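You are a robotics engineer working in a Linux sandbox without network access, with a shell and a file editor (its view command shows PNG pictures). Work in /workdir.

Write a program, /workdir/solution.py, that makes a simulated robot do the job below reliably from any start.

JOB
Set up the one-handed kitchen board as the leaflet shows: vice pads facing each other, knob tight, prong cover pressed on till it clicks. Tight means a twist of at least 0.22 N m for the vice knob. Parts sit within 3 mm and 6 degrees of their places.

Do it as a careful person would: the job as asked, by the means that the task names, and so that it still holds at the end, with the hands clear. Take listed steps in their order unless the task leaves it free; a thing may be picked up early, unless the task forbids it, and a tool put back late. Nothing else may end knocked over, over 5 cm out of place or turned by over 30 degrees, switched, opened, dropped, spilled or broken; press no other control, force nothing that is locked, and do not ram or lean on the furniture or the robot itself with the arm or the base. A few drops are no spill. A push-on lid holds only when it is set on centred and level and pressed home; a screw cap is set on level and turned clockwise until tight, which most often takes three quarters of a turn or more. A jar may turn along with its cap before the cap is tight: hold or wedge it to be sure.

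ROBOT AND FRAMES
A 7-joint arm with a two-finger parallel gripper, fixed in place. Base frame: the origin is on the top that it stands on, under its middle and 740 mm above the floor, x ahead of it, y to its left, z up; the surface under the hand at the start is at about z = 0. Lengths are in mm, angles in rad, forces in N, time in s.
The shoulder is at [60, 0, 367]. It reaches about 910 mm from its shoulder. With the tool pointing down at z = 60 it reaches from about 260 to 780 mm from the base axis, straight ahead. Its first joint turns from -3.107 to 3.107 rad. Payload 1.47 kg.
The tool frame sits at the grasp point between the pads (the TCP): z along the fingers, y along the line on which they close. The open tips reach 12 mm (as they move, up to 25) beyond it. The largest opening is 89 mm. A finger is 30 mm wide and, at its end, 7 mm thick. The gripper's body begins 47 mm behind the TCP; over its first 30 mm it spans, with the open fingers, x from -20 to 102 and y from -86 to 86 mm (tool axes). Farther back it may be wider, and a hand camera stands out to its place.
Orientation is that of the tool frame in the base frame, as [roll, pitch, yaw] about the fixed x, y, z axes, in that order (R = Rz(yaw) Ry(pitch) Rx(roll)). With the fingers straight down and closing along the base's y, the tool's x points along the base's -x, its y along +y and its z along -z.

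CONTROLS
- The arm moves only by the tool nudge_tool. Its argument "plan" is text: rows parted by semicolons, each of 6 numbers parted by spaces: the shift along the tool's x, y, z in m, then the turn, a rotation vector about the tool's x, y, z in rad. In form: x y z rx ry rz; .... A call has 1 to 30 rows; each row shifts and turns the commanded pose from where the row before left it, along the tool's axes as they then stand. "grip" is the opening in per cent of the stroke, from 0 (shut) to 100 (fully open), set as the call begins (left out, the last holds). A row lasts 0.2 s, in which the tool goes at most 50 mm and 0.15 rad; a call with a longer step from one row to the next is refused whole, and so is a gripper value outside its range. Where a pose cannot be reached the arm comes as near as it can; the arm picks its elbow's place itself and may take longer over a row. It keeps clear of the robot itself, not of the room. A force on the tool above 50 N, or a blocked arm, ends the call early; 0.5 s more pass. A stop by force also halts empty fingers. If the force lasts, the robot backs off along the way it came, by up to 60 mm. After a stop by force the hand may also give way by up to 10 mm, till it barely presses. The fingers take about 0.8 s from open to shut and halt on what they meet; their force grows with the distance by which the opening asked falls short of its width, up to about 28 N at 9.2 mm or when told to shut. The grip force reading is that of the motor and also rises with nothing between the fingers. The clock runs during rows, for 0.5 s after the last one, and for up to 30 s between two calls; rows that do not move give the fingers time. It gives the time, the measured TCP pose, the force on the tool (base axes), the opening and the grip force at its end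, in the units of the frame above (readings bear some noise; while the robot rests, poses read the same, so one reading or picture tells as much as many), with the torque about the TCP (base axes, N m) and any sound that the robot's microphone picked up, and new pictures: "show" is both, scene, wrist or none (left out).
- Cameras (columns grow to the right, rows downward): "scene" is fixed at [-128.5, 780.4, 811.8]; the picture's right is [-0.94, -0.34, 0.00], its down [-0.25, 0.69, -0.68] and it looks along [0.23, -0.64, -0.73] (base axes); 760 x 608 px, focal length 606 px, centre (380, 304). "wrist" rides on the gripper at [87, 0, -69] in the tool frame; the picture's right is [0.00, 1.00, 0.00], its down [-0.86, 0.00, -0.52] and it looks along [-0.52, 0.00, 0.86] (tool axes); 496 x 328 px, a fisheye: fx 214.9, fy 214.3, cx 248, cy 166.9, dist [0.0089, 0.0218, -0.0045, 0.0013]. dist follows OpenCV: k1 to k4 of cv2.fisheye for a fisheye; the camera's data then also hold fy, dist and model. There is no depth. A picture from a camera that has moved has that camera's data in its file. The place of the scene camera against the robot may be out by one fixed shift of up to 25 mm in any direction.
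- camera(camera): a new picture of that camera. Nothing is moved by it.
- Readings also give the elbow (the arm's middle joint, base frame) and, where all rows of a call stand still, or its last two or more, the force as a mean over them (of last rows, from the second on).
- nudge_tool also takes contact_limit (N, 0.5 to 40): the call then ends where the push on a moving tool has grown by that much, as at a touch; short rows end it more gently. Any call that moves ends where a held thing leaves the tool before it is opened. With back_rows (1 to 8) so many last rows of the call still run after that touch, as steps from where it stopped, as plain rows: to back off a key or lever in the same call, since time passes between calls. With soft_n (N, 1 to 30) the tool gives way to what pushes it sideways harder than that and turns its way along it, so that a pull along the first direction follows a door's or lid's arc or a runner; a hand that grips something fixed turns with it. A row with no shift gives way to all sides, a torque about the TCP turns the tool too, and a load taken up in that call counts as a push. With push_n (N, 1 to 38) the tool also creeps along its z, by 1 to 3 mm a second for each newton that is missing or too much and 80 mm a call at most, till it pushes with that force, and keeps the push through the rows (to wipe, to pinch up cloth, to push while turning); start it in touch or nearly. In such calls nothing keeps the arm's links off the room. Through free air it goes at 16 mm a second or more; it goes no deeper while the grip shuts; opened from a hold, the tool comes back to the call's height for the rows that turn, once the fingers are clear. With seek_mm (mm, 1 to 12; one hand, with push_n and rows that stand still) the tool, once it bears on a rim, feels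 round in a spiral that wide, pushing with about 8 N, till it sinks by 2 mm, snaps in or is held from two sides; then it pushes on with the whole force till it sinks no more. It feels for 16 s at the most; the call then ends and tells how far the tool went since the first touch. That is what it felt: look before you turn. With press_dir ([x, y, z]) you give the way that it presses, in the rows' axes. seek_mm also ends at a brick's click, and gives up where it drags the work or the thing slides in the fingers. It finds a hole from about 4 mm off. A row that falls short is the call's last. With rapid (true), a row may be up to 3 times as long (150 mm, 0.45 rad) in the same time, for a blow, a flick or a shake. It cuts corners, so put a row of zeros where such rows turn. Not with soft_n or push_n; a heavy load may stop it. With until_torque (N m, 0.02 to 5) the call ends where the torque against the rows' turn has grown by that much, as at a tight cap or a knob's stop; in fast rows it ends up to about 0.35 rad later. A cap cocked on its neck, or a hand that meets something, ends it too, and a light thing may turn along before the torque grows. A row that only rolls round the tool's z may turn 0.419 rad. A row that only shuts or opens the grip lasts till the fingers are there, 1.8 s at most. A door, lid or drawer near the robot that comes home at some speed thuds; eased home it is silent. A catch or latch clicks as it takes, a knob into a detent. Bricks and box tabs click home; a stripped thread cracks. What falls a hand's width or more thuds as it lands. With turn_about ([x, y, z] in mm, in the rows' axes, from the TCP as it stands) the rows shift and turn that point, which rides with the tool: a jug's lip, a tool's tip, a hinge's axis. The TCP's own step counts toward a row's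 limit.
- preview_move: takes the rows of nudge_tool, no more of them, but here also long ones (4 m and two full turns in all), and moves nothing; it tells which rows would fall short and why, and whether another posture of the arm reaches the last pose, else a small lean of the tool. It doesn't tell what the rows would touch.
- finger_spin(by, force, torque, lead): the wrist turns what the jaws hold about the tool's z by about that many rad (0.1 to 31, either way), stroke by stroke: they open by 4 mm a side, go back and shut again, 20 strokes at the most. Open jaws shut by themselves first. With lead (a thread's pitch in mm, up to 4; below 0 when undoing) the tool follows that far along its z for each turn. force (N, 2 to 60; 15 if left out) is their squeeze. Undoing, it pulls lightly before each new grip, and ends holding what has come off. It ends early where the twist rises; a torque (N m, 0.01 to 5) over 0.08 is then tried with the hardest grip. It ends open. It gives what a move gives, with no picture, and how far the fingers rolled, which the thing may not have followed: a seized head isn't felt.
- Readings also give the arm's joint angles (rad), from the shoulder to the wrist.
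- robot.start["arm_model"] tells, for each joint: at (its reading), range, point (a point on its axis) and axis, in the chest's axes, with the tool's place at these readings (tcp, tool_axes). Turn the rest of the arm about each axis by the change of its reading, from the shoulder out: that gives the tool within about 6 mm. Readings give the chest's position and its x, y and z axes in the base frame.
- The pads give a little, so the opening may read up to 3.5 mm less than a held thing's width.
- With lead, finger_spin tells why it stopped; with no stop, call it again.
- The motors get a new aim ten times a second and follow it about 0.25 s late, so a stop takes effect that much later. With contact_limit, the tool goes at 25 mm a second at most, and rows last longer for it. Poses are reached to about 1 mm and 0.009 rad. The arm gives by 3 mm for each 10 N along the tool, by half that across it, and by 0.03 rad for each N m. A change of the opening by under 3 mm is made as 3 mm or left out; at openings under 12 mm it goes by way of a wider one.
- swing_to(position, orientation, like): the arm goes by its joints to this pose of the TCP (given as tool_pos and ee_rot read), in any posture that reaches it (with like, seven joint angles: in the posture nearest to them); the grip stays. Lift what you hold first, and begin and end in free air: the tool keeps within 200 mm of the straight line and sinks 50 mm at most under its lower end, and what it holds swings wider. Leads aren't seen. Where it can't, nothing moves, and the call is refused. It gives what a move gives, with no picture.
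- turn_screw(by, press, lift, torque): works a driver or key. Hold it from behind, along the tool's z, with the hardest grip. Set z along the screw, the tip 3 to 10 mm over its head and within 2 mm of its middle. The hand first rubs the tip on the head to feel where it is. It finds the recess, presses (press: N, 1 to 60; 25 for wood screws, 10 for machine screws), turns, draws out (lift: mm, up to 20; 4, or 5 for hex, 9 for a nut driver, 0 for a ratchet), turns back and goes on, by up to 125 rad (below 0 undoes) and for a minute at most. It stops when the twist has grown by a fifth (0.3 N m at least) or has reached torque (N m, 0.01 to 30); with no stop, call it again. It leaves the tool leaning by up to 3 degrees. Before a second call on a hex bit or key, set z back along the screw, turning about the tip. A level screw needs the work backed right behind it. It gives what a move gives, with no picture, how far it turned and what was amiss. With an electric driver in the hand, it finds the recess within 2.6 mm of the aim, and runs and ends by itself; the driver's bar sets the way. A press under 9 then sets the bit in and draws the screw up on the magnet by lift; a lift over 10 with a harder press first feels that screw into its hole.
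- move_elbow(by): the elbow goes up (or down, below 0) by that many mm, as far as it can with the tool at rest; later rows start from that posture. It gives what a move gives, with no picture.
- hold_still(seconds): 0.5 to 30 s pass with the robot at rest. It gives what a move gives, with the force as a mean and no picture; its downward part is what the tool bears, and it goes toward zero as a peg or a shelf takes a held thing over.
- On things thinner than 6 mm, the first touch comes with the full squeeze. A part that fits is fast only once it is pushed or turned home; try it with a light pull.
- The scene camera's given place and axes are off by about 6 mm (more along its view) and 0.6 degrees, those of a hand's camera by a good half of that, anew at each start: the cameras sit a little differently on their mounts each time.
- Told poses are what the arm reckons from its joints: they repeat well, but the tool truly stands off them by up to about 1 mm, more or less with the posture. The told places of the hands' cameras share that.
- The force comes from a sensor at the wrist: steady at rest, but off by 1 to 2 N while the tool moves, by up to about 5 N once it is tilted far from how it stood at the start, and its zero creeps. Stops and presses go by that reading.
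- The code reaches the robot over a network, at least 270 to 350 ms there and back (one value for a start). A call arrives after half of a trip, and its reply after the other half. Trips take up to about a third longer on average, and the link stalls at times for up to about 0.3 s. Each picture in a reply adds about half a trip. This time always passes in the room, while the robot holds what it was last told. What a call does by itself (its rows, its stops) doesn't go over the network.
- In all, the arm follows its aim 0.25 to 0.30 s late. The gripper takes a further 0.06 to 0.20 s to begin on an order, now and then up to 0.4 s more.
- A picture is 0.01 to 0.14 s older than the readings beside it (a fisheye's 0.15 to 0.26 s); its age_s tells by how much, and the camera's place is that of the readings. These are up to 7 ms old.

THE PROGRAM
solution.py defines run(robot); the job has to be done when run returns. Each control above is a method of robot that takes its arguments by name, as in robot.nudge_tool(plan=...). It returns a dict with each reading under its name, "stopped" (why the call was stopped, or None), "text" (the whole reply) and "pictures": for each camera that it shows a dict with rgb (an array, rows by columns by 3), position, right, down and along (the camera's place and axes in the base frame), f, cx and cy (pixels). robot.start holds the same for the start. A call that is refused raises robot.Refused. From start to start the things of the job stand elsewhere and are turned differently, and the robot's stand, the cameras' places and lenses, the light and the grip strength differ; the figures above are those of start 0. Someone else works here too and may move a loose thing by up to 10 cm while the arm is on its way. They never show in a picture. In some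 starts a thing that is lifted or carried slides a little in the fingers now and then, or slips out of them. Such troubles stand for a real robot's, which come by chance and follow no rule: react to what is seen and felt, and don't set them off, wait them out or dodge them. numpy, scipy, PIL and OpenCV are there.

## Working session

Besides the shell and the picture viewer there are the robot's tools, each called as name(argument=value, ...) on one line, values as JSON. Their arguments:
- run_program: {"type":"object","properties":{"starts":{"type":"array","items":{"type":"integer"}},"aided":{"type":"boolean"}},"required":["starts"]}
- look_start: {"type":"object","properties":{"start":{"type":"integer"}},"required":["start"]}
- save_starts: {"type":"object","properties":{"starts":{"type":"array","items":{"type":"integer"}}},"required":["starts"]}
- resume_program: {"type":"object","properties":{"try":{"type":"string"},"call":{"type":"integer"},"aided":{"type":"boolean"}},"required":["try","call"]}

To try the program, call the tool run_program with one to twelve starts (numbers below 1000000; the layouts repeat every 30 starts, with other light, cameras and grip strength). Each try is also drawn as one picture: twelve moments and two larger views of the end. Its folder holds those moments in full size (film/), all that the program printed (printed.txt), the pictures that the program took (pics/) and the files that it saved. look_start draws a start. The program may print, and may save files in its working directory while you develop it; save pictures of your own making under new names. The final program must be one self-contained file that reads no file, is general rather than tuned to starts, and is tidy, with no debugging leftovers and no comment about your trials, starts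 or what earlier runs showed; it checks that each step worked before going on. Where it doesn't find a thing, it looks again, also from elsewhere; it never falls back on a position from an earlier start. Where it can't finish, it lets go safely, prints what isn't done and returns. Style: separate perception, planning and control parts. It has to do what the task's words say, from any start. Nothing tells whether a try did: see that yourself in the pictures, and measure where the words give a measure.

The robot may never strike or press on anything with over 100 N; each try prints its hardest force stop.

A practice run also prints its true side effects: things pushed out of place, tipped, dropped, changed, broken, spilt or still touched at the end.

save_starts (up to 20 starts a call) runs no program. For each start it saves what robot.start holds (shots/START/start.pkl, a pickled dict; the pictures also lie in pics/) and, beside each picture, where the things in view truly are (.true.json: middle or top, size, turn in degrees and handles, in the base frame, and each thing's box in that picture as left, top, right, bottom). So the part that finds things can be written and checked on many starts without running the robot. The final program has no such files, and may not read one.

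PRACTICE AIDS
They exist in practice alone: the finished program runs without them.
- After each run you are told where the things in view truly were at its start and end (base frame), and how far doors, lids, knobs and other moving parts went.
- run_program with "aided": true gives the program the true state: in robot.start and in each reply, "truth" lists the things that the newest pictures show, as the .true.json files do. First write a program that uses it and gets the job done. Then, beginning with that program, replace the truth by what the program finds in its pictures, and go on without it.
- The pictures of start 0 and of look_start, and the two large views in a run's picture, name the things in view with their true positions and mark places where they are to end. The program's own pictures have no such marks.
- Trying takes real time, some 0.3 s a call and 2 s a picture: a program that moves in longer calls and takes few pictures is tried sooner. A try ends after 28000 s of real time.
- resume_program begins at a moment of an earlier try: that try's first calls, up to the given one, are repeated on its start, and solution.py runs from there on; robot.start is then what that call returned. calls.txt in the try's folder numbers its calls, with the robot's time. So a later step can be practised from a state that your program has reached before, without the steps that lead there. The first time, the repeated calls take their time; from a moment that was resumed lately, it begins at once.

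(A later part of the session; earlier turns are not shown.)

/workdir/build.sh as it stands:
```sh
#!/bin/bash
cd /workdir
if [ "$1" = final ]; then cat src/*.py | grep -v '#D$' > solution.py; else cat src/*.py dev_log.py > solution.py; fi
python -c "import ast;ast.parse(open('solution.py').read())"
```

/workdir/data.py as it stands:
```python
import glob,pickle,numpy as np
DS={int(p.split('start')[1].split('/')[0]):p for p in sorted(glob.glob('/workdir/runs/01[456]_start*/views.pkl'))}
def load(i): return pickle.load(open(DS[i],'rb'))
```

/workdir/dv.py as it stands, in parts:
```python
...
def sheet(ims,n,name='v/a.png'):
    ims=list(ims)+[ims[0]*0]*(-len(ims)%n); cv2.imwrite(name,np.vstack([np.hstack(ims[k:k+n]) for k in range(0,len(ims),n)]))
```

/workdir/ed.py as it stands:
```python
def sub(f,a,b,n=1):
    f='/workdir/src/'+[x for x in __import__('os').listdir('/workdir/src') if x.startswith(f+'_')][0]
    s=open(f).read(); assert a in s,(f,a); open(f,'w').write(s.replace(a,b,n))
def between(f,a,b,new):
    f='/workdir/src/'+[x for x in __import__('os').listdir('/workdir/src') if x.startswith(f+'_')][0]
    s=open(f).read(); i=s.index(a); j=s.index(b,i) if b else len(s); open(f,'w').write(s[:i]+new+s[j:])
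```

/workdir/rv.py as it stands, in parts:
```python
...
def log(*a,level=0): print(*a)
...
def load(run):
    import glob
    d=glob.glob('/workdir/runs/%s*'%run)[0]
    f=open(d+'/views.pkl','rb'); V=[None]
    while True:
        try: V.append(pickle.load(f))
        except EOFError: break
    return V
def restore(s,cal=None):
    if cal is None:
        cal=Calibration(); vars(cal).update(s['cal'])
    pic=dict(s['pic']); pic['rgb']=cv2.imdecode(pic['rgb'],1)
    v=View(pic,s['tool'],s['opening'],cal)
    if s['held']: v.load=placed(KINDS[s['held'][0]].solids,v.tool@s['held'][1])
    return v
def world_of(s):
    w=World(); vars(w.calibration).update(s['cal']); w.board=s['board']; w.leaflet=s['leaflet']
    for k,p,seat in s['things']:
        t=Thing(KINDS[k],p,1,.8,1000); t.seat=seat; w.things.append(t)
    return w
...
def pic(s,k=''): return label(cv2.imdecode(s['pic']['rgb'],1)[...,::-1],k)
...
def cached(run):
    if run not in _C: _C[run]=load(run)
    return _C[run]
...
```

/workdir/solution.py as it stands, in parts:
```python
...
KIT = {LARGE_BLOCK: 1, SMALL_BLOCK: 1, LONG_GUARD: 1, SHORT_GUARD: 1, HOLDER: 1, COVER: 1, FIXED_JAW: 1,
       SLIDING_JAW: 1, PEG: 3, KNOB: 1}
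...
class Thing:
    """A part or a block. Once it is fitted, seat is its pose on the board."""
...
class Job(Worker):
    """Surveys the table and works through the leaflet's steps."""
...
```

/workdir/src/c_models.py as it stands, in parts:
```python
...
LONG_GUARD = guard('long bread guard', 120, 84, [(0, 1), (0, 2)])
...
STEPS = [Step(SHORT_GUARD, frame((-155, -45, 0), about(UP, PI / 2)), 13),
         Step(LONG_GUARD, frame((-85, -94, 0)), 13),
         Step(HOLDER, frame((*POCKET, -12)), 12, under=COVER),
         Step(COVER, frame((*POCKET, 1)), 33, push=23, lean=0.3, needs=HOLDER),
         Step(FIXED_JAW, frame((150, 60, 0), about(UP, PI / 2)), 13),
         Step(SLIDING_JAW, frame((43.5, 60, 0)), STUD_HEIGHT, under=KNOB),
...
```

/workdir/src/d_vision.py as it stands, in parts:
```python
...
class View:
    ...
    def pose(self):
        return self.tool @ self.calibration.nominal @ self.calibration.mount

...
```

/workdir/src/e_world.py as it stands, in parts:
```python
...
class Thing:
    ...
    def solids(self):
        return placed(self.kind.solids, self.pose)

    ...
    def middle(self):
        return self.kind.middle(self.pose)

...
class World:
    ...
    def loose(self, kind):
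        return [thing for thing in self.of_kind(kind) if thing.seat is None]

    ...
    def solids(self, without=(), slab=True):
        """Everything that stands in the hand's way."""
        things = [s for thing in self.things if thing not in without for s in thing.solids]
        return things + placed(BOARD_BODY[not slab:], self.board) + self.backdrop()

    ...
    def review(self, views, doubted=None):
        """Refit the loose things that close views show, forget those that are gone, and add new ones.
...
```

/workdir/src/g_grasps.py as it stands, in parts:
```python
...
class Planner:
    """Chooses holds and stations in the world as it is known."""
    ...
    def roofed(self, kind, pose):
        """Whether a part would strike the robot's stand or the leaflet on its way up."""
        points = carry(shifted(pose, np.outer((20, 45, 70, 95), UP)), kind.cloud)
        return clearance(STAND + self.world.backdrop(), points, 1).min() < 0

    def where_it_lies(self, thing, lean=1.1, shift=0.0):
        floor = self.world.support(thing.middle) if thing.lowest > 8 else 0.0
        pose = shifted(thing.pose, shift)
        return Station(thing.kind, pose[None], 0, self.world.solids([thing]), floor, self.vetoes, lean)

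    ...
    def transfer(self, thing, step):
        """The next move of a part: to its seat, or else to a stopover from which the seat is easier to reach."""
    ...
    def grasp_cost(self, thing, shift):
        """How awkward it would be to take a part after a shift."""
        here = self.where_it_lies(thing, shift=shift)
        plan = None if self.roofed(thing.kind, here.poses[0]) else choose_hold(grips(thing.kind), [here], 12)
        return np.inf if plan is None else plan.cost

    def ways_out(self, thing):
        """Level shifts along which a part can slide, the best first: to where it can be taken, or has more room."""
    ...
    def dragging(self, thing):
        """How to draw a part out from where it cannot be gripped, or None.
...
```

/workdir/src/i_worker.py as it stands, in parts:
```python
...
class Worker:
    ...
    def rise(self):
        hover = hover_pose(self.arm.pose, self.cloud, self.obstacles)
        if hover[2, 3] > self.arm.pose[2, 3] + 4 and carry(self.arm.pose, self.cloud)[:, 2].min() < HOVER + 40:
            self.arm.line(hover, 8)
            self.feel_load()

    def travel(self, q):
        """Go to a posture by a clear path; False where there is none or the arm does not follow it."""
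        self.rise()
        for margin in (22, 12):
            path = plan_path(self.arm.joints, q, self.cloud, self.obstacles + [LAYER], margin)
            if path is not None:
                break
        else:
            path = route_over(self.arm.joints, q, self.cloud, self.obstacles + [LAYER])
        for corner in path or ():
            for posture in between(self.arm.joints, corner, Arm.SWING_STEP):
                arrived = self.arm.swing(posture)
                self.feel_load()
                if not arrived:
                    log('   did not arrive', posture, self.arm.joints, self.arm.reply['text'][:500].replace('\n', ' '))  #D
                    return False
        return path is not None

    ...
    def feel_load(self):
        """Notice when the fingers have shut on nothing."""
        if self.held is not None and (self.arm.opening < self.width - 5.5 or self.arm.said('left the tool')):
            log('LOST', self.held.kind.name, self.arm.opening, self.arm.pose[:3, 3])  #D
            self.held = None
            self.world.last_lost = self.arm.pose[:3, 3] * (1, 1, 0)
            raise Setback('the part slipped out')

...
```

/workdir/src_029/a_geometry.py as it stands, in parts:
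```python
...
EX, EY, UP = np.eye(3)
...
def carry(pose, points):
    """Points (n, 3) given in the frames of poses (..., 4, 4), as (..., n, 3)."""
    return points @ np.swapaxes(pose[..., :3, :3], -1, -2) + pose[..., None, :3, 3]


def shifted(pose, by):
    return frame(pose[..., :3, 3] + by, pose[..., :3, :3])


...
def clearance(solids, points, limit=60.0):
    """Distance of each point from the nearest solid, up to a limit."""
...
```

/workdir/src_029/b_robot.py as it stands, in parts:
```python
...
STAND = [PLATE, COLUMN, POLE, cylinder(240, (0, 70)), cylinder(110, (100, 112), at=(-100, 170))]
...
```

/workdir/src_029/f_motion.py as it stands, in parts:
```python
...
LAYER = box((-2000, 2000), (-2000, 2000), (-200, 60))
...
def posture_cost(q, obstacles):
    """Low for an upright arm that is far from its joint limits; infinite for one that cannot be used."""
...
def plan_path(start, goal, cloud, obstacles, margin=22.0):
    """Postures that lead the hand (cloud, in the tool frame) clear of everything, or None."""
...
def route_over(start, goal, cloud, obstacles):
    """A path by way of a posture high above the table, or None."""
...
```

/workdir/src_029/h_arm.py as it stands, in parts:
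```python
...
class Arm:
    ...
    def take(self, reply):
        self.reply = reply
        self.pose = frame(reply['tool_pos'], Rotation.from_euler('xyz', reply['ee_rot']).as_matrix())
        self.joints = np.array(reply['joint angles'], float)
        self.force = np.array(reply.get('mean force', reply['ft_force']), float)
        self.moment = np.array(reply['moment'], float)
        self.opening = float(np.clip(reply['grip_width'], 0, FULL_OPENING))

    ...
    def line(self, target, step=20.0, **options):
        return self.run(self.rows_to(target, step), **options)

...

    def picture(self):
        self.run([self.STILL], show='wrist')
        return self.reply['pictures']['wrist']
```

```bash
cd /workdir && cat src/g_grasps.py
```

```text
# =============================================================================
# Planning: grasps, and the way of a part to its place
# =============================================================================

# How much wider than a part the fingers open: near other things, and on the free table.
PLAY, WIDE_PLAY = 9.0, 36.0
DETOUR = 4.0
POCKET_PLAY, BOARD_LEEWAY = 6.5, 44.0
PRESS_GAP = 4.0

# holds: tool poses in the part's frame, all with the same width between the pads.
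Grip = namedtuple('Grip', 'width holds costs')
# One hold, with the part's pose and the arm's posture at each of its stations.
Plan = namedtuple('Plan', 'cost width hold poses postures')


def holds_around(kind, solid, axis):
    """All the ways in which the pads can close on a solid along one of its axes."""
    closing, width = np.eye(3)[axis], 2 * solid.half[axis]
    half = solid.half * (1 - closing) * ((0.1, 1, 1) if solid.round else 1)
    face = carry(solid.pose, np.stack(np.meshgrid(*(spread(h, 1.5) for h in half)), -1).reshape(-1, 3))
    centre = kind.centre + closing * (closing @ (solid.pose[:3, 3] - kind.centre))
    holds, costs = [], []
    for sign, angle in itertools.product((1,) if kind.round else (1, -1), np.arange(24) * PI / 12):
        y, z = sign * closing, about(closing, angle) @ np.roll(closing, 1)
        axes = np.stack([np.cross(y, z), y, z], 1)
        local = (face - centre) @ axes
        for aside, depth in itertools.product((0, -7, 7, -18, 18, -32, 32), (8, 10.5, 13, 16.5, 21, 26, 32)):
            strip = local[np.abs(local[:, 0] - aside) < PAD_HALF_WIDTH - 3]
            if len(strip) < 8:
                continue
            front = strip[:, 2].min() + depth
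            held = strip[strip[:, 2] < front]
            middle = held.mean(0)
            span = np.linalg.norm(held - middle, axis=1).mean()
            if span > 2:
                holds.append(frame(centre + axes @ (aside, 0, front - tip_depth(width)), axes))
                costs.append((5 + 0.12 * np.linalg.norm(middle)) / span + 4 / depth + 0.04 * abs(middle[0] - aside)
                             + 0.02 * max(front - strip[:, 2].max(), 0))
    holds, costs = np.array(holds), np.array(costs)
    hand = hand_solids(width + 4) + hand_solids(min(width + PLAY, FULL_OPENING))
    free = clearance(hand, carry(inverse(holds), kind.cloud), 3).min(-1) > 1
    # A part that points end-on at the camera cannot be watched in the hand.
    sights = unit(carry(holds, CAMERA_IN_TOOL[None]) - kind.centre)
    breadth = np.linalg.norm(np.cross(sights, kind.points - kind.centre), axis=-1).max(1) / kind.radius
    costs += 0.004 * width + 12 * np.maximum(0.6 - breadth, 0)
    return Grip(width, holds[free], costs[free])


@functools.cache
def grips(kind):
    return [holds_around(kind, kind.solids[index], axis) for index, axis in kind.grips]


def presses(kind, up=UP, leans=(0.3,)):
    """Poses of the shut fingers just over the top of a part that lies with a direction up."""
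    level, turns = swing_onto(UP, up), about(UP, np.arange(8) * PI / 4)
    points = kind.cloud @ level
    tilts = np.concatenate([[np.zeros(3)]] + [lean * turns[:, 0] for lean in leans])
    axes = (rot(tilts)[:, None] @ turns @ POINTING_DOWN).reshape(-1, 3, 3)
    lowest = np.clip(-10 * axes[:, 2], -1, 1) * (PAD_HALF_WIDTH, 7.5, 0) + tip_depth(0) * UP
    holds, costs = [], []
    for aside in (0,) if kind.round else np.array([0, -0.35, 0.35, -0.7, 0.7]) * kind.radius:
        spot = (kind.centre + aside * EX) @ level
        spot[2] = points[np.linalg.norm((points - spot)[:, :2], axis=1) < 17, 2].max() + PRESS_GAP
        holds.append(frame(axes=level) @ frame(spot - (axes @ lowest[..., None])[..., 0], axes))
        costs.append(0.03 * abs(aside) + 2 * np.repeat(np.linalg.norm(tilts, axis=1), len(turns)))
    return Grip(0.0, np.concatenate(holds), np.concatenate(costs))


@functools.cache
def working_cloud(width, play=PLAY):
    """The hand opened round a width, and its finger tips closed on it; also the corners of both."""
    closed = hand_cloud(width)
    cloud = np.concatenate([hand_cloud(min(width + play, FULL_OPENING)), closed[closed[:, 2] > 0]])
    return cloud, cloud[ConvexHull(cloud).vertices]


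def squared(pose, hold):
    """A part's pose in the hand once the pads have centred it and turned it square."""
    pinch = frame(carry(pose @ hold, np.array([(0, 0, 12.0)]))[0])
    turn = frame(axes=swing_onto(pose[:3, :3] @ hold[:3, 1], EY))
    return shifted(pinch, -pinch[1, 3] * EY) @ turn @ inverse(pinch) @ pose


def shoved(board, shift):
    """Where the board goes when its pocket is pushed along its y: it turns about a point beyond its far end."""
    pivot = frame(300 * EX)
    return board @ pivot @ frame(axes=about(UP, shift / (POCKET[0] - pivot[0, 3]))) @ inverse(pivot)


def vetoed(tools, vetoes):
    """Which tool poses are like one that has already failed."""
    hits = np.zeros(tools.shape[:-2], bool)
    for veto in vetoes:
        hits |= (np.abs(offset(tools, veto)) < (4, 4, 2, 0.1, 0.1, 0.1)).all(-1)
    return hits


class Station:
    """Poses, each at a cost, in which a part may be taken up or let go.

    The hand, opened by play, keeps a margin from the floor and the obstacles. It leans by no more than lean, and
    shuns the vetoed poses.
    """

    def __init__(self, kind, poses, costs, obstacles, floor, vetoes, lean=1.1, margin=1.4, play=PLAY):
        self.kind, self.obstacles, self.floor, self.vetoes = kind, obstacles, floor, vetoes
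        self.lean, self.margin, self.play = lean, margin, play
        self.poses = (poses[:, None] @ kind.alike).reshape(-1, 4, 4)
        self.costs = np.repeat(np.broadcast_to(costs, len(poses)), len(kind.alike)).astype(float)

    def estimate(self, width, holds):
        """A lower bound on the cost of each hold (rows) at each pose (columns)."""
        tools = self.poses @ holds[:, None]
        lean = np.arccos(np.clip(-tools[..., 2, 2], -1, 1))
        room = (tools[..., 2, :3] @ working_cloud(width, self.play)[1].T).min(-1) + tools[..., 2, 3] - self.floor
        cost = self.costs + 0.9 * lean ** 2 + np.maximum(3 - room, 0) ** 2 / 3
        # The knob is so low that it can only be turned over with the finger tips grazing the table.
        least = self.margin - 2.5 * (self.kind is KNOB)
        return np.where((lean < self.lean) & (room > least), cost, np.inf)

    def rate(self, width, holds):
        """The full cost of each hold at each pose, and the postures."""
        cost = self.estimate(width, holds)
        tools, postures = self.poses @ holds[:, None], np.zeros(cost.shape + (7,))
        cost[vetoed(tools, self.vetoes)] = np.inf
        parts = np.broadcast_to(self.poses, tools.shape)
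        hand = hand_solids(min(width + self.play, FULL_OPENING))
        for lift in (0, 20, 45):
            left = np.isfinite(cost)
            raised = shifted(tools[left], lift * UP)
            points = carry(raised, working_cloud(width, self.play)[0])
            gap = np.minimum(clearance(self.obstacles, points, 9), clearance(STAND, points, 12) - 3).min(-1)
            cost[left] += np.where(gap > self.margin - 0.2, (9 - gap) ** 2 / (50 if lift else 25), np.inf)
            left = np.isfinite(cost)
            if lift == 0 and left.any():
                postures[left], strain = best_postures(tools[left], self.obstacles)
                cost[left] += strain
        for lift in range(0, 65, 8):
            left = np.isfinite(cost)
            part = carry(inverse(shifted(tools[left], lift * UP)) @ parts[left], self.kind.cloud)
            cost[left] += np.where(clearance(hand, part, 2).min(-1) > self.margin - 0.6, 0, np.inf)
        left = np.isfinite(cost)
        if left.any():
            cost[left] += best_postures(shifted(tools[left], HOVER * UP), self.obstacles, postures[left], 0.3)[1] / 2
        return cost, postures


def rate_holds(grip, rows, stations):
    """The best of some holds of a grip for all the stations, or None."""
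    total, picks, every = grip.costs[rows].copy(), [], np.arange(len(rows))
    for station in stations:
        cost, postures = np.full((len(rows), len(station.poses)), np.inf), np.zeros((len(rows), len(station.poses), 7))
        left = np.isfinite(total)
        if left.any():
            cost[left], postures[left] = station.rate(grip.width, grip.holds[rows[left]])
        best = cost.argmin(1)
        total += cost[every, best]
        picks.append((station.poses[best], postures[every, best]))
    k = total.argmin()
    if np.isfinite(total[k]):
        return Plan(total[k], grip.width, grip.holds[rows[k]], [p[k] for p, _ in picks], [q[k] for _, q in picks])
    return None


def lower_bounds(grip, stations):
    return grip.costs + sum(station.estimate(grip.width, grip.holds).min(1) for station in stations)


def choose_hold(choice, stations, limit=25.0):
    """The cheapest hold, among a choice of grips, that serves at all the stations; None if there is none."""
    best = None
    batch = max(2, 120 // max(len(station.poses) for station in stations))
    for grip in choice:
        bounds = lower_bounds(grip, stations)
        order = np.argsort(bounds)
        for first in range(0, len(order), batch):
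            rows = order[first:first + batch]
            if bounds[rows[0]] + 0.4 >= limit:
                break
            plan = rate_holds(grip, rows, stations)
            if plan is not None and plan.cost < limit:
                best, limit = plan, plan.cost
    return best


class Planner:
    """Chooses holds and stations in the world as it is known."""

    def __init__(self, world):
        self.world, self.vetoes = world, []

    def elbow_room(self, thing):
        return clearance(self.world.solids([thing]) + STAND, thing.middle * (1, 1, 0) + 45 * UP, 100)

    def roofed(self, kind, pose):
        """Whether a part would strike the robot's stand or the leaflet on its way up."""
        points = carry(shifted(pose, np.outer((20, 45, 70, 95), UP)), kind.cloud)
        return clearance(STAND + self.world.backdrop(), points, 1).min() < 0

    def where_it_lies(self, thing, lean=1.1, shift=0.0):
        floor = self.world.support(thing.middle) if thing.lowest > 8 else 0.0
        pose = shifted(thing.pose, shift)
        return Station(thing.kind, pose[None], 0, self.world.solids([thing]), floor, self.vetoes, lean)

    def seat_on(self, board, step, obstacles, margin=1.4):
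        """A step's seat. Guards slide home by themselves, so they may be let go a little above it."""
        lifts = np.array([0, 4, 8] if step.kind in GUARDS else [0])
        poses = shifted(board @ step.seat, np.outer(lifts, UP))
        costs = (lifts > 0) * 0.5 + 0.08 * lifts
        return Station(step.kind, poses, costs, obstacles, BOARD_TOP, self.vetoes, step.lean, margin)

    def free_spots(self, thing, count=2):
        """Places on the table with much room round them and within easy reach."""
        x, y = np.meshgrid(spread(480, 25), spread(230, 25))
        places = carry(self.world.board, np.stack([x.ravel(), y.ravel(), np.full(x.size, -BOARD_TOP)], 1)) * (1, 1, 0)
        room = clearance(self.world.solids([thing]) + STAND, places + 18 * UP, 150)
        merit = room - 0.25 * np.abs(np.linalg.norm(places[:, :2] - SHOULDER[:2], axis=1) - 450)
        merit[room < thing.kind.radius + 8] = -np.inf
        spots = []
        while len(spots) < count and np.isfinite(merit.max()):
            spots.append(places[merit.argmax()])
            merit[np.linalg.norm(places - spots[-1], axis=1) < 120] = -np.inf
        return np.array(spots).reshape(-1, 3)

    def on_table(self, thing, poses, costs=0, **limits):
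        return Station(thing.kind, poses, costs, self.world.solids([thing]), 0.0, self.vetoes, play=WIDE_PLAY, **limits)

    def stopovers(self, thing):
        """For each way that a part can lie, a station on the free table."""
        kind, spots, stations = thing.kind, self.free_spots(thing), []
        for up in kind.rests if len(spots) else ():
            poses = kind.resting(up, spots[:, None], kind.headings(up, PI / 4)).reshape(-1, 4, 4)
            wobble = 0.02 * (kind.centre @ up + kind.reach(-up))
            stations.append(self.on_table(thing, poses, wobble))
        return stations

    def transfer(self, thing, step):
        """The next move of a part: to its seat, or else to a stopover from which the seat is easier to reach."""
        if self.roofed(thing.kind, thing.pose):
            return None, False
        choice, here = grips(thing.kind), self.where_it_lies(thing)
        seat = self.seat_on(self.world.board, step, self.world.solids([thing], slab=False))
        best = choose_hold(choice, [here, seat])
        least = np.inf if best is None else best.cost
        if least < 2 * DETOUR:
            return best, True

        @functools.cache
        def bound(a, b):
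            return min(lower_bounds(grip, [a, b]).min() for grip in choice) + DETOUR

        @functools.cache
        def leg(a, b):
            return choose_hold(choice, [a, b])

        # For each stopover: the best move from it, and the cost of the whole way on to the seat.
        stops = self.stopovers(thing)
        onward = {stop: leg(stop, seat) for stop in stops}
        to_go = {stop: np.inf if plan is None else plan.cost for stop, plan in onward.items()}
        for a, b in 2 * list(itertools.permutations(stops, 2)):
            if bound(a, b) + to_go[b] < to_go[a] and leg(a, b) and leg(a, b).cost + DETOUR + to_go[b] < to_go[a]:
                onward[a], to_go[a] = leg(a, b), leg(a, b).cost + DETOUR + to_go[b]
        direct = True
        for stop in sorted(stops, key=lambda stop: bound(here, stop) + to_go[stop]):
            if bound(here, stop) + to_go[stop] >= least:
                break
            twins = len(thing.kind.alike)
            next_pick = stop.rate(onward[stop].width, onward[stop].hold[None])[0].reshape(-1, twins).min(1)
            stop.costs += np.repeat(np.minimum(next_pick - next_pick.min(), 2 * DETOUR), twins)
            first = leg(here, stop)
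            if first is not None and first.cost + DETOUR + to_go[stop] < least:
                best, least, direct = first, first.cost + DETOUR + to_go[stop], False
        return best, direct

    def fitting(self, step, grip):
        """How to bring a part to its seat as it is held."""
        seat = self.seat_on(self.world.board, step, self.world.solids(slab=False), margin=0.0)
        seat.lean += 0.06
        return choose_hold([grip], [seat], 40)

    def putting_away(self, thing, grip, pose=None):
        """Where and how to lay down a part as it is held; in a given pose if that can be done."""
        if pose is not None:
            stop = self.on_table(thing, pose[None], lean=1.16, margin=0.5)
            return choose_hold([grip], [stop], 40) or self.putting_away(thing, grip)
        plans = [choose_hold([grip], [stop]) for stop in self.stopovers(thing)]
        ranked = [(plan.cost + 0.7 * rank, rank) for rank, plan in enumerate(plans) if plan is not None]
        return plans[min(ranked)[1]] if ranked else None

    def grasp_cost(self, thing, shift):
        """How awkward it would be to take a part after a shift."""
        here = self.where_it_lies(thing, shift=shift)
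        plan = None if self.roofed(thing.kind, here.poses[0]) else choose_hold(grips(thing.kind), [here], 12)
        return np.inf if plan is None else plan.cost

    def ways_out(self, thing):
        """Level shifts along which a part can slide, the best first: to where it can be taken, or has more room."""
        world, points = self.world, carry(thing.pose, thing.kind.cloud)
        walls = [solid for solid in world.solids([thing]) + STAND if solid.reach(UP) > thing.lowest + 3]
        lengths = np.arange(0, 130, 6)
        shifts = about(UP, spread(PI, PI / 12))[:, None, 0] * lengths[:, None]
        gaps = clearance(walls, points + shifts[..., None, :], 35).min(-1)
        places = thing.middle + shifts
        free = (gaps > min(gaps[0, 0], 2) - 2.5) & (world.support(places) == world.support(thing.middle))
        free = np.logical_and.accumulate(free & world.in_work_area(places), 1)
        openness = clearance([PLATE.grown(500 * UP)] + world.backdrop(), places, 80)
        gains, merits = np.where(free & (lengths > 6), gaps + openness - 0.08 * lengths, -np.inf), {}
        for way in np.nonzero(np.isfinite(gains).any(1))[0]:
            for stop in {gains[way].argmax(), min(free[way].sum() - 1, 4), min(free[way].sum() - 1, 10)}:
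                cost = self.grasp_cost(thing, shifts[way, stop])
                if np.isfinite(cost) or openness[way, stop] > openness[0, 0] - 4:
                    merits[way, stop] = 0.1 * gains[way, stop] + 0.03 * min(lengths[stop], 30) - min(cost, 15)
        return [shifts[key] for key in sorted(merits, key=merits.get, reverse=True)]

    def dragging(self, thing):
        """How to draw a part out from where it cannot be gripped, or None.

        Gives the pose of the shut fingers just over the part, their shift, and the posture at the end of it.
        """
        choice = presses(thing.kind, thing.pose[2, :3], (0.35, 0.7, 1.0, 1.3))
        tools, solids, hand = thing.pose @ choice.holds, self.world.solids([thing]), hand_cloud(0)

        def gaps(poses, obstacles):
            return clearance(obstacles, carry(poses, hand), 8).min(-1)

        def hindrance(poses):
            gap = gaps(shifted(poses, -PRESS_GAP * UP), solids + STAND + [TABLE])
            return np.where(gap > 1, (8 - gap) ** 2 / 25, np.inf)

        costs = choice.costs + hindrance(tools) + np.where(gaps(tools, thing.solids) > 1.5, 0, np.inf)
        tools, costs = tools[np.isfinite(costs)], costs[np.isfinite(costs)]
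        starts, strain = best_postures(tools, solids)
        rows = [k for k in np.argsort(costs + strain)[:40] if np.isfinite(strain[k])]
        for shift in self.ways_out(thing) if rows else ():
            way = np.r_[np.outer(np.linspace(0, 1, 8), shift), shift + np.outer((20, 45, 70, 95), UP)]
            poses = shifted(tools[rows, None], way)
            ends, total = best_postures(poses[:, 7], solids, starts[rows])
            total += costs[rows] + hindrance(poses).max(1) + np.where(gaps(poses, thing.solids).min(1) > 1, 0, np.inf)
            total[vetoed(poses, self.vetoes).any(1)] = np.inf
            if np.isfinite(total.min()):
                return poses[total.argmin(), 0], shift, ends[total.argmin()]
        return None

    def seat_cost(self, board, index):
        """How awkward a step's seat would be with the board at a pose and the earlier parts in place."""
        earlier = [solid for step in STEPS[:index] for solid in placed(step.kind.solids, board @ step.seat)]
        obstacles = earlier + placed(BOARD_BODY[1:], board) + self.world.backdrop()
        plan = choose_hold(grips(STEPS[index].kind), [self.seat_on(board, STEPS[index], obstacles)], 12)
        return 100 if plan is None else plan.cost

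    def shove(self, first):
        """How far the pocket has to go away from the robot's stand for the hand to reach the seats from a step on."""
        board, best = self.world.board, (np.inf, 0)
        cramped = [index for index in range(first, len(STEPS))
                   if clearance(STAND, (board @ STEPS[index].seat)[:3, 3] + 55 * UP) < 60]
        for shift in (0, 14, 22, 28, 34, 40, 46) if cramped else ():
            moved = shoved(board, shift)
            rim = carry(moved, np.array([(x, BOARD_WIDTH / 2, -18) for x in (-170, -85, 0)]))
            price = (shift > 0) + 0.07 * shift + 0.2 * max(0.0, -clearance(self.world.backdrop(), rim).min())
            if price + 1.5 < best[0]:
                best = min(best, (price + max(self.seat_cost(moved, index) for index in cramped), shift))
                log('shove', shift, round(price, 1), best)  #D
        return best[1]
```

```bash
cd /workdir && awk '$2>835 && $2<920' runs/035_start4/calls.txt | tr '\n' ';'; grep -A12 "1094  80 SETBACK" runs/035_start4/log0.txt | cut -c1-200; cat > q.py <<'EOF'
from rv import *
V=cached('035_start4')
for k in (79,80,81,82): print(k,V[k]['joints'],V[k]['tool'][:3,3])
sheet([pic(V[k],k) for k in (74,77,78,79,80,81)],3)
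EOF
OMP_NUM_THREADS=1 python q.py; cat reg.out
```

```text
426 835.9 s swing_to;427 838.3 s swing_to;428 839.4 s nudge_tool;429 859.8 s nudge_tool;430 861.4 s swing_to;431 862.9 s swing_to;432 864.7 s swing_to;433 866.3 s swing_to;434 867.6 s swing_to;435 868.0 s preview_move;436 874.0 s nudge_tool;437 875.1 s nudge_tool;438 876.2 s nudge_tool;439 877.2 s nudge_tool;440 878.3 s nudge_tool;441 881.4 s nudge_tool;442 883.6 s nudge_tool;443 886.3 s nudge_tool;444 887.3 s nudge_tool;445 888.4 s nudge_tool;446 891.1 s nudge_tool;447 893.2 s nudge_tool;448 904.5 s nudge_tool;449 916.0 s nudge_tool; 436  1094  80 SETBACK the fixed vice jaw cannot be seen from close by 
 436  1094  80 ==== step fixed vice jaw
 437  1105  80 SETBACK the fixed vice jaw cannot be seen from close by 
 437  1105  80 ==== step fixed vice jaw
 438  1117  80 SETBACK the fixed vice jaw cannot be seen from close by 
 438  1117  80 ==== step fixed vice jaw
 439  1128  80 SETBACK the fixed vice jaw cannot be seen from close by 
 439  1128  80 ==== step jar peg
 455  1171  83 admit jar peg [ 353.2 -585.5   31.2] [ 0. -0.  1.] q0.99 a0.83 p3302
 456  1174  83 plan True c1.4 w22 [ 357 -587   47] tilt15 [ 214 -154   61] tilt15
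 459  1180  84    pre-grasp q1.00 a0.80 [ 0.119  0.07  -0.025  0.     0.     0.   ]
 462  1188  84    gripped 20.4 27.7 [ 0.12   0.218  0.643  0.004 -0.005  0.003] [-0.36 -0.14  0.16]
 467  1198  84 TESTDROP jar peg [ 177. -178.    0.] 9
79 [ 0.843 -0.209  0.058  2.862 -0.115  0.829 -1.365] [204.3 153.3 141.3]
80 [ 0.325 -0.269  0.059  2.869  0.019  0.894  2.196] [247.3  74.8 151.6]
81 [-1.063  0.857 -0.066  1.358  0.058  0.927  2.267] [ 349.2 -585.1  129.4]
82 [-0.955  0.99   0.012  1.15  -0.394  1.117  0.031] [ 387.1 -576.3  122.5]
```

View /workdir/v/a.png

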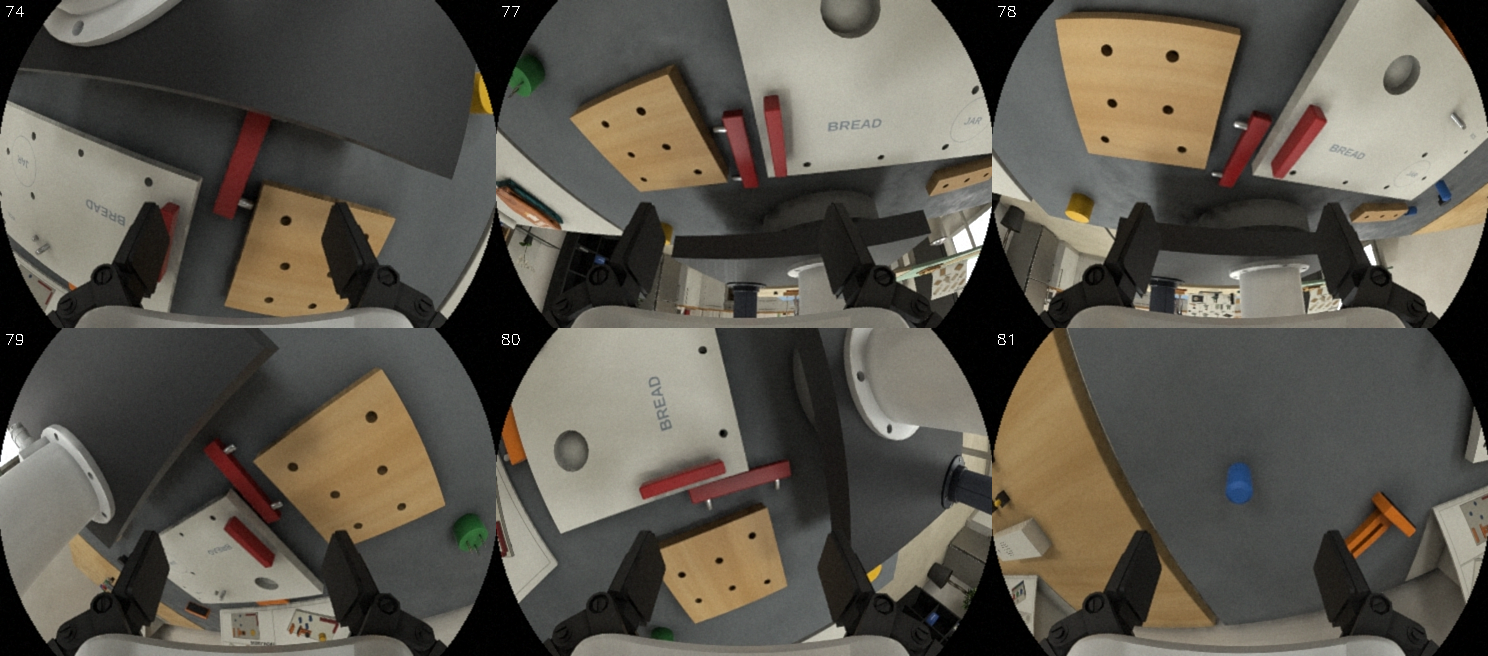

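```bash
cd /workdir && cat > q.py <<'EOF'
from rv import *
import dv
def lg(*a,level=0):
    if level==0: print('   ',*a)
dv.log=lg
V=cached('035_start4')
for k0 in (75,78):
    w=world_of(V[k0]); views=[restore(V[j],w.calibration) for j in (k0,k0+1,k0+2)]
    t=w.loose(LONG_GUARD)[0]; w.review(views,t); t=w.loose(LONG_GUARD)[0]
    P=Planner(w); t0=time.time()
    print('roofed',P.roofed(t.kind,t.pose),'cost here',P.grasp_cost(t,0*UP), P.transfer(t,STEPS[1])[0])
    ways=P.ways_out(t); print(np.array(ways[:12]).round()[:,:2].tolist(),[round(P.grasp_cost(t,s),1) for s in ways[:12]])
    tool,shift,q=P.dragging(t); print(tool[:3,3],tool[:3,2],shift,q,posture_cost(q[None],w.solids()),time.time()-t0)
pickle.dump((q,V[80]),open('/tmp/stuck.pkl','wb'))
EOF
OMP_NUM_THREADS=1 python q.py; cat reg.out
```

```text
    admit long bread guard [219.6  93.9   6.7] [ 0.  1. -0.] q0.86 a0.95 p7178
roofed False cost here inf None
[[-14.0, -11.0], [-12.0, -2.0], [65.0, -9.0], [59.0, -8.0], [22.0, -9.0], [17.0, -7.0], [10.0, -7.0], [24.0, -3.0], [7.0, -10.0], [5.0, -11.0], [19.0, -15.0], [39.0, -16.0]] [np.float64(5.8), np.float64(6.7), inf, inf, inf, inf, inf, inf, inf, inf, inf, inf]
[213.811  94.351  44.586] [-0.342  0.03  -0.939] [-14.28  -10.958   0.   ] [ 0.592  0.177 -0.075  2.979  0.657  0.346 -0.056] [0.382] 20.38595676422119
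    admit long bread guard [207.4  83.5   6.4] [-0.  1.  0.] q0.82 a0.93 p5853
roofed False cost here inf None
[[19.0, 15.0], [11.0, 14.0], [-5.0, 11.0], [2.0, 12.0], [24.0, 3.0], [10.0, 7.0], [11.0, 5.0], [22.0, 9.0], [59.0, 8.0], [24.0, -3.0], [7.0, 10.0], [48.0, -6.0]] [np.float64(6.8), np.float64(7.4), np.float64(7.1), np.float64(7.8), inf, inf, inf, inf, inf, inf, inf, inf]
[207.417  83.493  40.631] [-0. -0. -1.] [19.04 14.61  0.  ] [-0.133  0.306  0.264  2.875 -1.922  0.084  2.134] [0.95] 20.59715175628662
42 runs; mean s 64.66666666666667
034_start2 48s missing ['fixed vice jaw'] []
034_start10 48s missing [] ['OFF short bread guard 10 b1.24']
023_start13 54s missing [] ['OFF parts block 8 b1.35']
023_start16 53s missing [] ['OFF long bread guard 12 b1.30']
033_start6 33s missing [] ['OFF prong holder 5 b1.62']
028_start14 30s missing [] ['OFF long bread guard 14 b1.79']
028_start23 54s missing [] ['OFF parts block 15 b1.66']
028_start24 58s missing [] ['OFF fixed vice jaw 15 b1.05']
029_start30 76s missing [] ['OFF parts block 999 b1.84', 'OFF parts block 999 b1.64', 'OFF short bread guard 999 b1.80', 'OFF long bread guard 999 b1.67', 'OFF prong holder 999 b1.60', 'OFF prong cover 999 b1.48', 'OFF fixed vice jaw 999 b1.56', 'OFF sliding vice jaw 999 b1.39', 'OFF jar peg 999 b1.79', 'OFF jar peg 999 b1.58', 'OFF jar peg 999 b1.26', 'OFF vice knob 999 b1.23']
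029_start31 114s missing [] ['OFF parts block 999 b1.75', 'OFF parts block 999 b1.71', 'OFF short bread guard 999 b1.80', 'OFF long bread guard 999 b1.72', 'OFF prong holder 999 b1.58', 'OFF prong cover 999 b1.68', 'OFF fixed vice jaw 999 b1.71', 'OFF sliding vice jaw 999 b1.63', 'OFF jar peg 999 b1.73', 'OFF jar peg 999 b1.69', 'OFF jar peg 999 b1.63', 'OFF vice knob 999 b1.48']
029_start32 101s missing [] ['OFF parts block 999 b1.78', 'OFF parts block 999 b1.68', 'OFF long bread guard 999 b1.84', 'OFF short bread guard 999 b1.80', 'OFF prong holder 999 b1.56', 'OFF prong cover 999 b1.67', 'OFF fixed vice jaw 999 b1.76', 'OFF sliding vice jaw 999 b1.65', 'OFF jar peg 999 b1.71', 'OFF jar peg 999 b1.69', 'OFF jar peg 999 b1.49', 'OFF vice knob 999 b1.51']
029_start33 78s missing [] ['OFF parts block 999 b1.90', 'OFF parts block 999 b1.90', 'OFF long bread guard 999 b1.82', 'OFF short bread guard 999 b1.69', 'OFF prong holder 999 b1.39', 'OFF prong cover 999 b1.67', 'OFF sliding vice jaw 999 b1.68', 'OFF fixed vice jaw 999 b1.45', 'OFF jar peg 999 b1.75', 'OFF jar peg 999 b1.75', 'OFF jar peg 999 b1.55', 'OFF vice knob 999 b1.40']
029_start34 62s missing [] ['OFF parts block 999 b1.81', 'OFF parts block 999 b1.77', 'OFF short bread guard 999 b1.88', 'OFF long bread guard 999 b1.81', 'OFF prong holder 999 b1.70', 'OFF prong cover 999 b1.35', 'OFF fixed vice jaw 999 b1.71', 'OFF sliding vice jaw 999 b1.18', 'OFF jar peg 999 b1.77', 'OFF jar peg 999 b1.62', 'OFF jar peg 999 b1.50', 'OFF vice knob 999 b1.49']
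029_start35 53s missing [] ['OFF parts block 999 b1.88', 'OFF parts block 999 b1.81', 'OFF long bread guard 999 b1.92', 'OFF short bread guard 999 b1.67', 'OFF prong holder 999 b1.58', 'OFF prong cover 999 b1.75', 'OFF sliding vice jaw 999 b1.83', 'OFF fixed vice jaw 999 b1.52', 'OFF jar peg 999 b1.71', 'OFF jar peg 999 b1.69', 'OFF jar peg 999 b1.68', 'OFF vice knob 999 b1.60']
029_start36 45s missing [] ['OFF parts block 999 b1.86', 'OFF parts block 999 b1.73', 'OFF long bread guard 999 b1.78', 'OFF short bread guard 999 b1.74', 'OFF prong holder 999 b1.61', 'OFF prong cover 999 b1.76', 'OFF sliding vice jaw 999 b1.80', 'OFF fixed vice jaw 999 b1.32', 'OFF jar peg 999 b1.84', 'OFF jar peg 999 b1.79', 'OFF jar peg 999 b1.69', 'OFF vice knob 999 b1.54']
029_start37 68s missing [] ['OFF parts block 999 b1.94', 'OFF parts block 999 b1.76', 'OFF long bread guard 999 b1.84', 'OFF short bread guard 999 b1.60', 'OFF prong holder 999 b1.57', 'OFF prong cover 999 b1.77', 'OFF sliding vice jaw 999 b1.73', 'OFF fixed vice jaw 999 b1.72', 'OFF jar peg 999 b1.73', 'OFF jar peg 999 b1.65', 'OFF jar peg 999 b1.61', 'OFF vice knob 999 b1.54']
029_start38 48s missing [] ['OFF parts block 999 b1.94', 'OFF parts block 999 b1.88', 'OFF long bread guard 999 b1.83', 'OFF short bread guard 999 b1.78', 'OFF prong holder 999 b1.53', 'OFF prong cover 999 b1.70', 'OFF sliding vice jaw 999 b1.81', 'OFF fixed vice jaw 999 b1.50', 'OFF jar peg 999 b1.80', 'OFF jar peg 999 b1.66', 'OFF jar peg 999 b1.66', 'OFF vice knob 999 b1.45']
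029_start39 48s missing [] ['OFF parts block 999 b1.71', 'OFF parts block 999 b1.69', 'OFF short bread guard 999 b1.84', 'OFF long bread guard 999 b1.74', 'OFF prong holder 999 b1.61', 'OFF prong cover 999 b1.71', 'OFF sliding vice jaw 999 b1.52', 'OFF fixed vice jaw 999 b1.28', 'OFF jar peg 999 b1.79', 'OFF jar peg 999 b1.63', 'OFF jar peg 999 b1.59', 'OFF vice knob 999 b1.47']
029_start41 48s missing [] ['OFF parts block 999 b1.85', 'OFF parts block 999 b1.39', 'OFF short bread guard 999 b1.91', 'OFF long bread guard 999 b1.70', 'OFF prong holder 999 b1.55', 'OFF prong cover 999 b1.86', 'OFF sliding vice jaw 999 b1.70', 'OFF fixed vice jaw 999 b1.46', 'OFF jar peg 999 b1.85', 'OFF jar peg 999 b1.59', 'OFF jar peg 999 b1.59', 'OFF vice knob 999 b1.47']
```

```bash
cd /workdir && python - <<'EOF'
from ed import *
sub('g','''        """How awkward it would be to take a part after a shift."""
        here = self.where_it_lies(thing, shift=shift)
''','''        """How awkward it would be to take a part after a shift, which may go a little astray."""
        here = self.where_it_lies(thing, shift=shift)
        here.margin += 2
''')
between('i','    def travel(self, q):','        for corner in path or ():','''    def path_to(self, q):
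        start, cloud, obstacles = self.arm.joints, self.cloud, self.obstacles + [LAYER]
        return (plan_path(start, q, cloud, obstacles) or plan_path(start, q, cloud, obstacles, 12)
                or route_over(start, q, cloud, obstacles))

    def unfold(self):
        """Get out of a cramped posture: lift the hand straight up as far as there is room, and the elbow too."""
        poses = shifted(self.arm.pose, np.outer(np.arange(0, max(1, 330 - self.arm.pose[2, 3]), 10), UP))
        gaps = clearance(self.obstacles + STAND, carry(poses, self.cloud), 12).min(-1)
        self.arm.line(poses[np.logical_and.accumulate(gaps > gaps[0] - 1).sum() - 1], 5, contact_limit=10)
        self.arm.raise_elbow()
        self.feel_load()
        log('   unfolded', self.arm.joints, self.arm.pose[:3, 3], self.arm.reply['elbow'])  #D

    def travel(self, q):
        """Go to a posture by a clear path; False where there is none or the arm does not follow it."""
        self.rise()
        path = self.path_to(q)
        if path is None:
            log('   no path', self.arm.joints, q)  #D
            self.unfold()
            path = self.path_to(q)
''')
sub('h','''    def picture(self):''','''    def raise_elbow(self):
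        with contextlib.suppress(self.robot.Refused):
            self.take(self.robot.move_elbow(by=300))

    def picture(self):''')
EOF
sed -n 1,22p src/a_geometry.py; cat > q.py <<'EOF'
from rv import *
import dv
def lg(*a,level=0):
    if level==0: print('   ',*a)
dv.log=lg
V=cached('035_start4'); rng=np.random.default_rng(0)
for k0 in (72,):
    w=world_of(V[k0]); views=[restore(V[j],w.calibration) for j in (k0,k0+1,k0+2)]
    t=w.loose(LONG_GUARD)[0]; w.review(views,t); t=w.loose(LONG_GUARD)[0]
    P=Planner(w); t0=time.time()
    for n in range(8):
        pl,direct=P.transfer(t,STEPS[1])
        if pl is not None: print('plan',pl.cost,direct); break
        d=P.dragging(t)
        if d is None: print('none'); break
        tool,shift,q=d; print(t.middle.round(),tool[:3,2],shift.round(),round(time.time()-t0)); t.pose=shifted(t.pose,shift*.95+rng.normal(size=3)*(1,1,0))
EOF
OMP_NUM_THREADS=1 python q.py
```

```text
"""Set up the one-handed kitchen board as its leaflet shows.

Lengths are in mm and angles in rad; a pose is a 4 x 4 matrix in the base frame.
The file runs from geometry and models over perception and planning to control.
"""
import functools
import itertools
from collections import namedtuple

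import cv2
import numpy as np
from scipy.spatial import ConvexHull
from scipy.spatial.transform import Rotation

# =============================================================================
# Geometry
# =============================================================================

PI = np.pi
EX, EY, UP = np.eye(3)


    admit long bread guard [172.8  99.3   6.1] [ 0.  1. -0.] q0.94 a0.93 p6279
[173.  99.   6.] [-0.262 -0.221 -0.939] [48. -6.  0.] 1
[218.  93.   6.] [-0.262 -0.221 -0.939] [59. -8.  0.] 21
[275.  85.   6.] [-0. -0. -1.] [24. -3.  0.] 41
[299.  83.   6.] [-0. -0. -1.] [24.  3.  0.] 61
[320.  86.   6.] [-0. -0. -1.] [24. -3.  0.] 78
[340.  82.   6.] [-0. -0. -1.] [59.  8.  0.] 97
plan 6.065131460829912 False
```

```bash
cd /workdir && python - <<'EOF'
from ed import *
sub('a','import functools','import contextlib\nimport functools')
EOF
cat > mkres.py <<'EOF'
import sys,base64
from rv import *
s=load(sys.argv[1])[int(sys.argv[2])]
st=dict(cal=s['cal'],board=s['board'],leaflet=s['leaflet'],things=s['things'])
print('''
def _survey(self):
    s = _pickle.loads(__import__('base64').b64decode(%r))
    w = self.world; vars(w.calibration).update(s['cal']); w.board = s['board']; w.leaflet = s['leaflet']; self.board_origin = w.board[:3, 3]
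    for k, p, seat in s['things']:
        t = Thing(list(KIT)[k], p, 1, .8, 1000); t.seat = seat; w.things.append(t)
        if seat is not None:
            self.done[min(range(len(STEPS)), key=lambda i: np.linalg.norm(STEPS[i].seat[:3, 3] - seat[:3, 3]) + 1000 * (STEPS[i].kind is not t.kind))] = t
Job.survey = _survey
''' % base64.b64encode(pickle.dumps(st)))
EOF
./build.sh; python mkres.py 035_start4 80 >> solution.py; tail -c 600 solution.py
```

```text
u9J8bXjG78Jvju5FOHvv9hQ2QNWRldAGfrd1gOXGD/fDhf6///vP9TwILw9Ix6/iYGRyL2dGkAAAAAAAAAAAAAAAAAAAAAAAAAAAAAAAAAAAAAAAADwP5R0lGJOh5RldS4='))
    w = self.world; vars(w.calibration).update(s['cal']); w.board = s['board']; w.leaflet = s['leaflet']; self.board_origin = w.board[:3, 3]
    for k, p, seat in s['things']:
        t = Thing(list(KIT)[k], p, 1, .8, 1000); t.seat = seat; w.things.append(t)
        if seat is not None:
            self.done[min(range(len(STEPS)), key=lambda i: np.linalg.norm(STEPS[i].seat[:3, 3] - seat[:3, 3]) + 1000 * (STEPS[i].kind is not t.kind))] = t
Job.survey = _survey
```

resume_program(try="035_start4", call=446, aided=true)

```text
start 4: the program ran to its end; ended at 2365 s after 704 calls; force stops 0; side effects: none; picture: runs/036_start4/film.png
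truly, at the start (base frame, mm): long bread guard middle [222.0, 409.0, 17.0], turned 102.0 degrees; short bread guard middle [383.0, 197.0, 17.0], turned 72.0 degrees; prong holder middle [410.0, 283.0, 23.0], turned 34.0 degrees; fixed vice jaw middle [432.0, -75.0, 10.0], turned -91.0 degrees; sliding vice jaw middle [483.0, -439.0, 17.0], turned 133.0 degrees; jar peg middle [231.0, -335.0, 27.0], turned -54.0 degrees; jar peg middle [111.0, -380.0, 11.0], turned 7.0 degrees; jar peg middle [354.0, -585.0, 27.0], turned -179.0 degrees; prong cover middle [24.0, 334.0, 19.0], turned 51.0 degrees; vice knob middle [179.0, -467.0, 14.0], turned 118.0 degrees; parts block middle [265.0, 190.0, 10.0], turned -90.0 degrees; leaflet middle [573.0, -112.0, 133.0], turned -90.0 degrees
truly, at the end (base frame, mm): long bread guard middle [211.0, -18.0, 32.0], turned 87.0 degrees; short bread guard middle [265.0, 49.0, 32.0], turned -3.0 degrees; fixed vice jaw middle [351.0, -260.0, 39.0], turned 177.0 degrees; sliding vice jaw middle [358.0, -155.0, 45.0], turned -93.0 degrees; jar peg middle [291.0, -155.0, 41.0], turned -87.0 degrees; jar peg middle [247.0, -222.0, 41.0], turned 117.0 degrees; jar peg middle [211.0, -150.0, 41.0], turned 147.0 degrees; prong cover middle [361.0, -17.0, 48.0], turned 168.0 degrees; vice knob middle [359.0, -132.0, 53.0], turned 7.0 degrees; one-handed kitchen board middle [300.0, -108.0, 26.0], turned -94.0 degrees; parts block middle [100.0, -270.0, 10.0], turned -86.0 degrees; leaflet middle [573.0, -112.0, 133.0], turned -90.0 degrees
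The board is set up.
```

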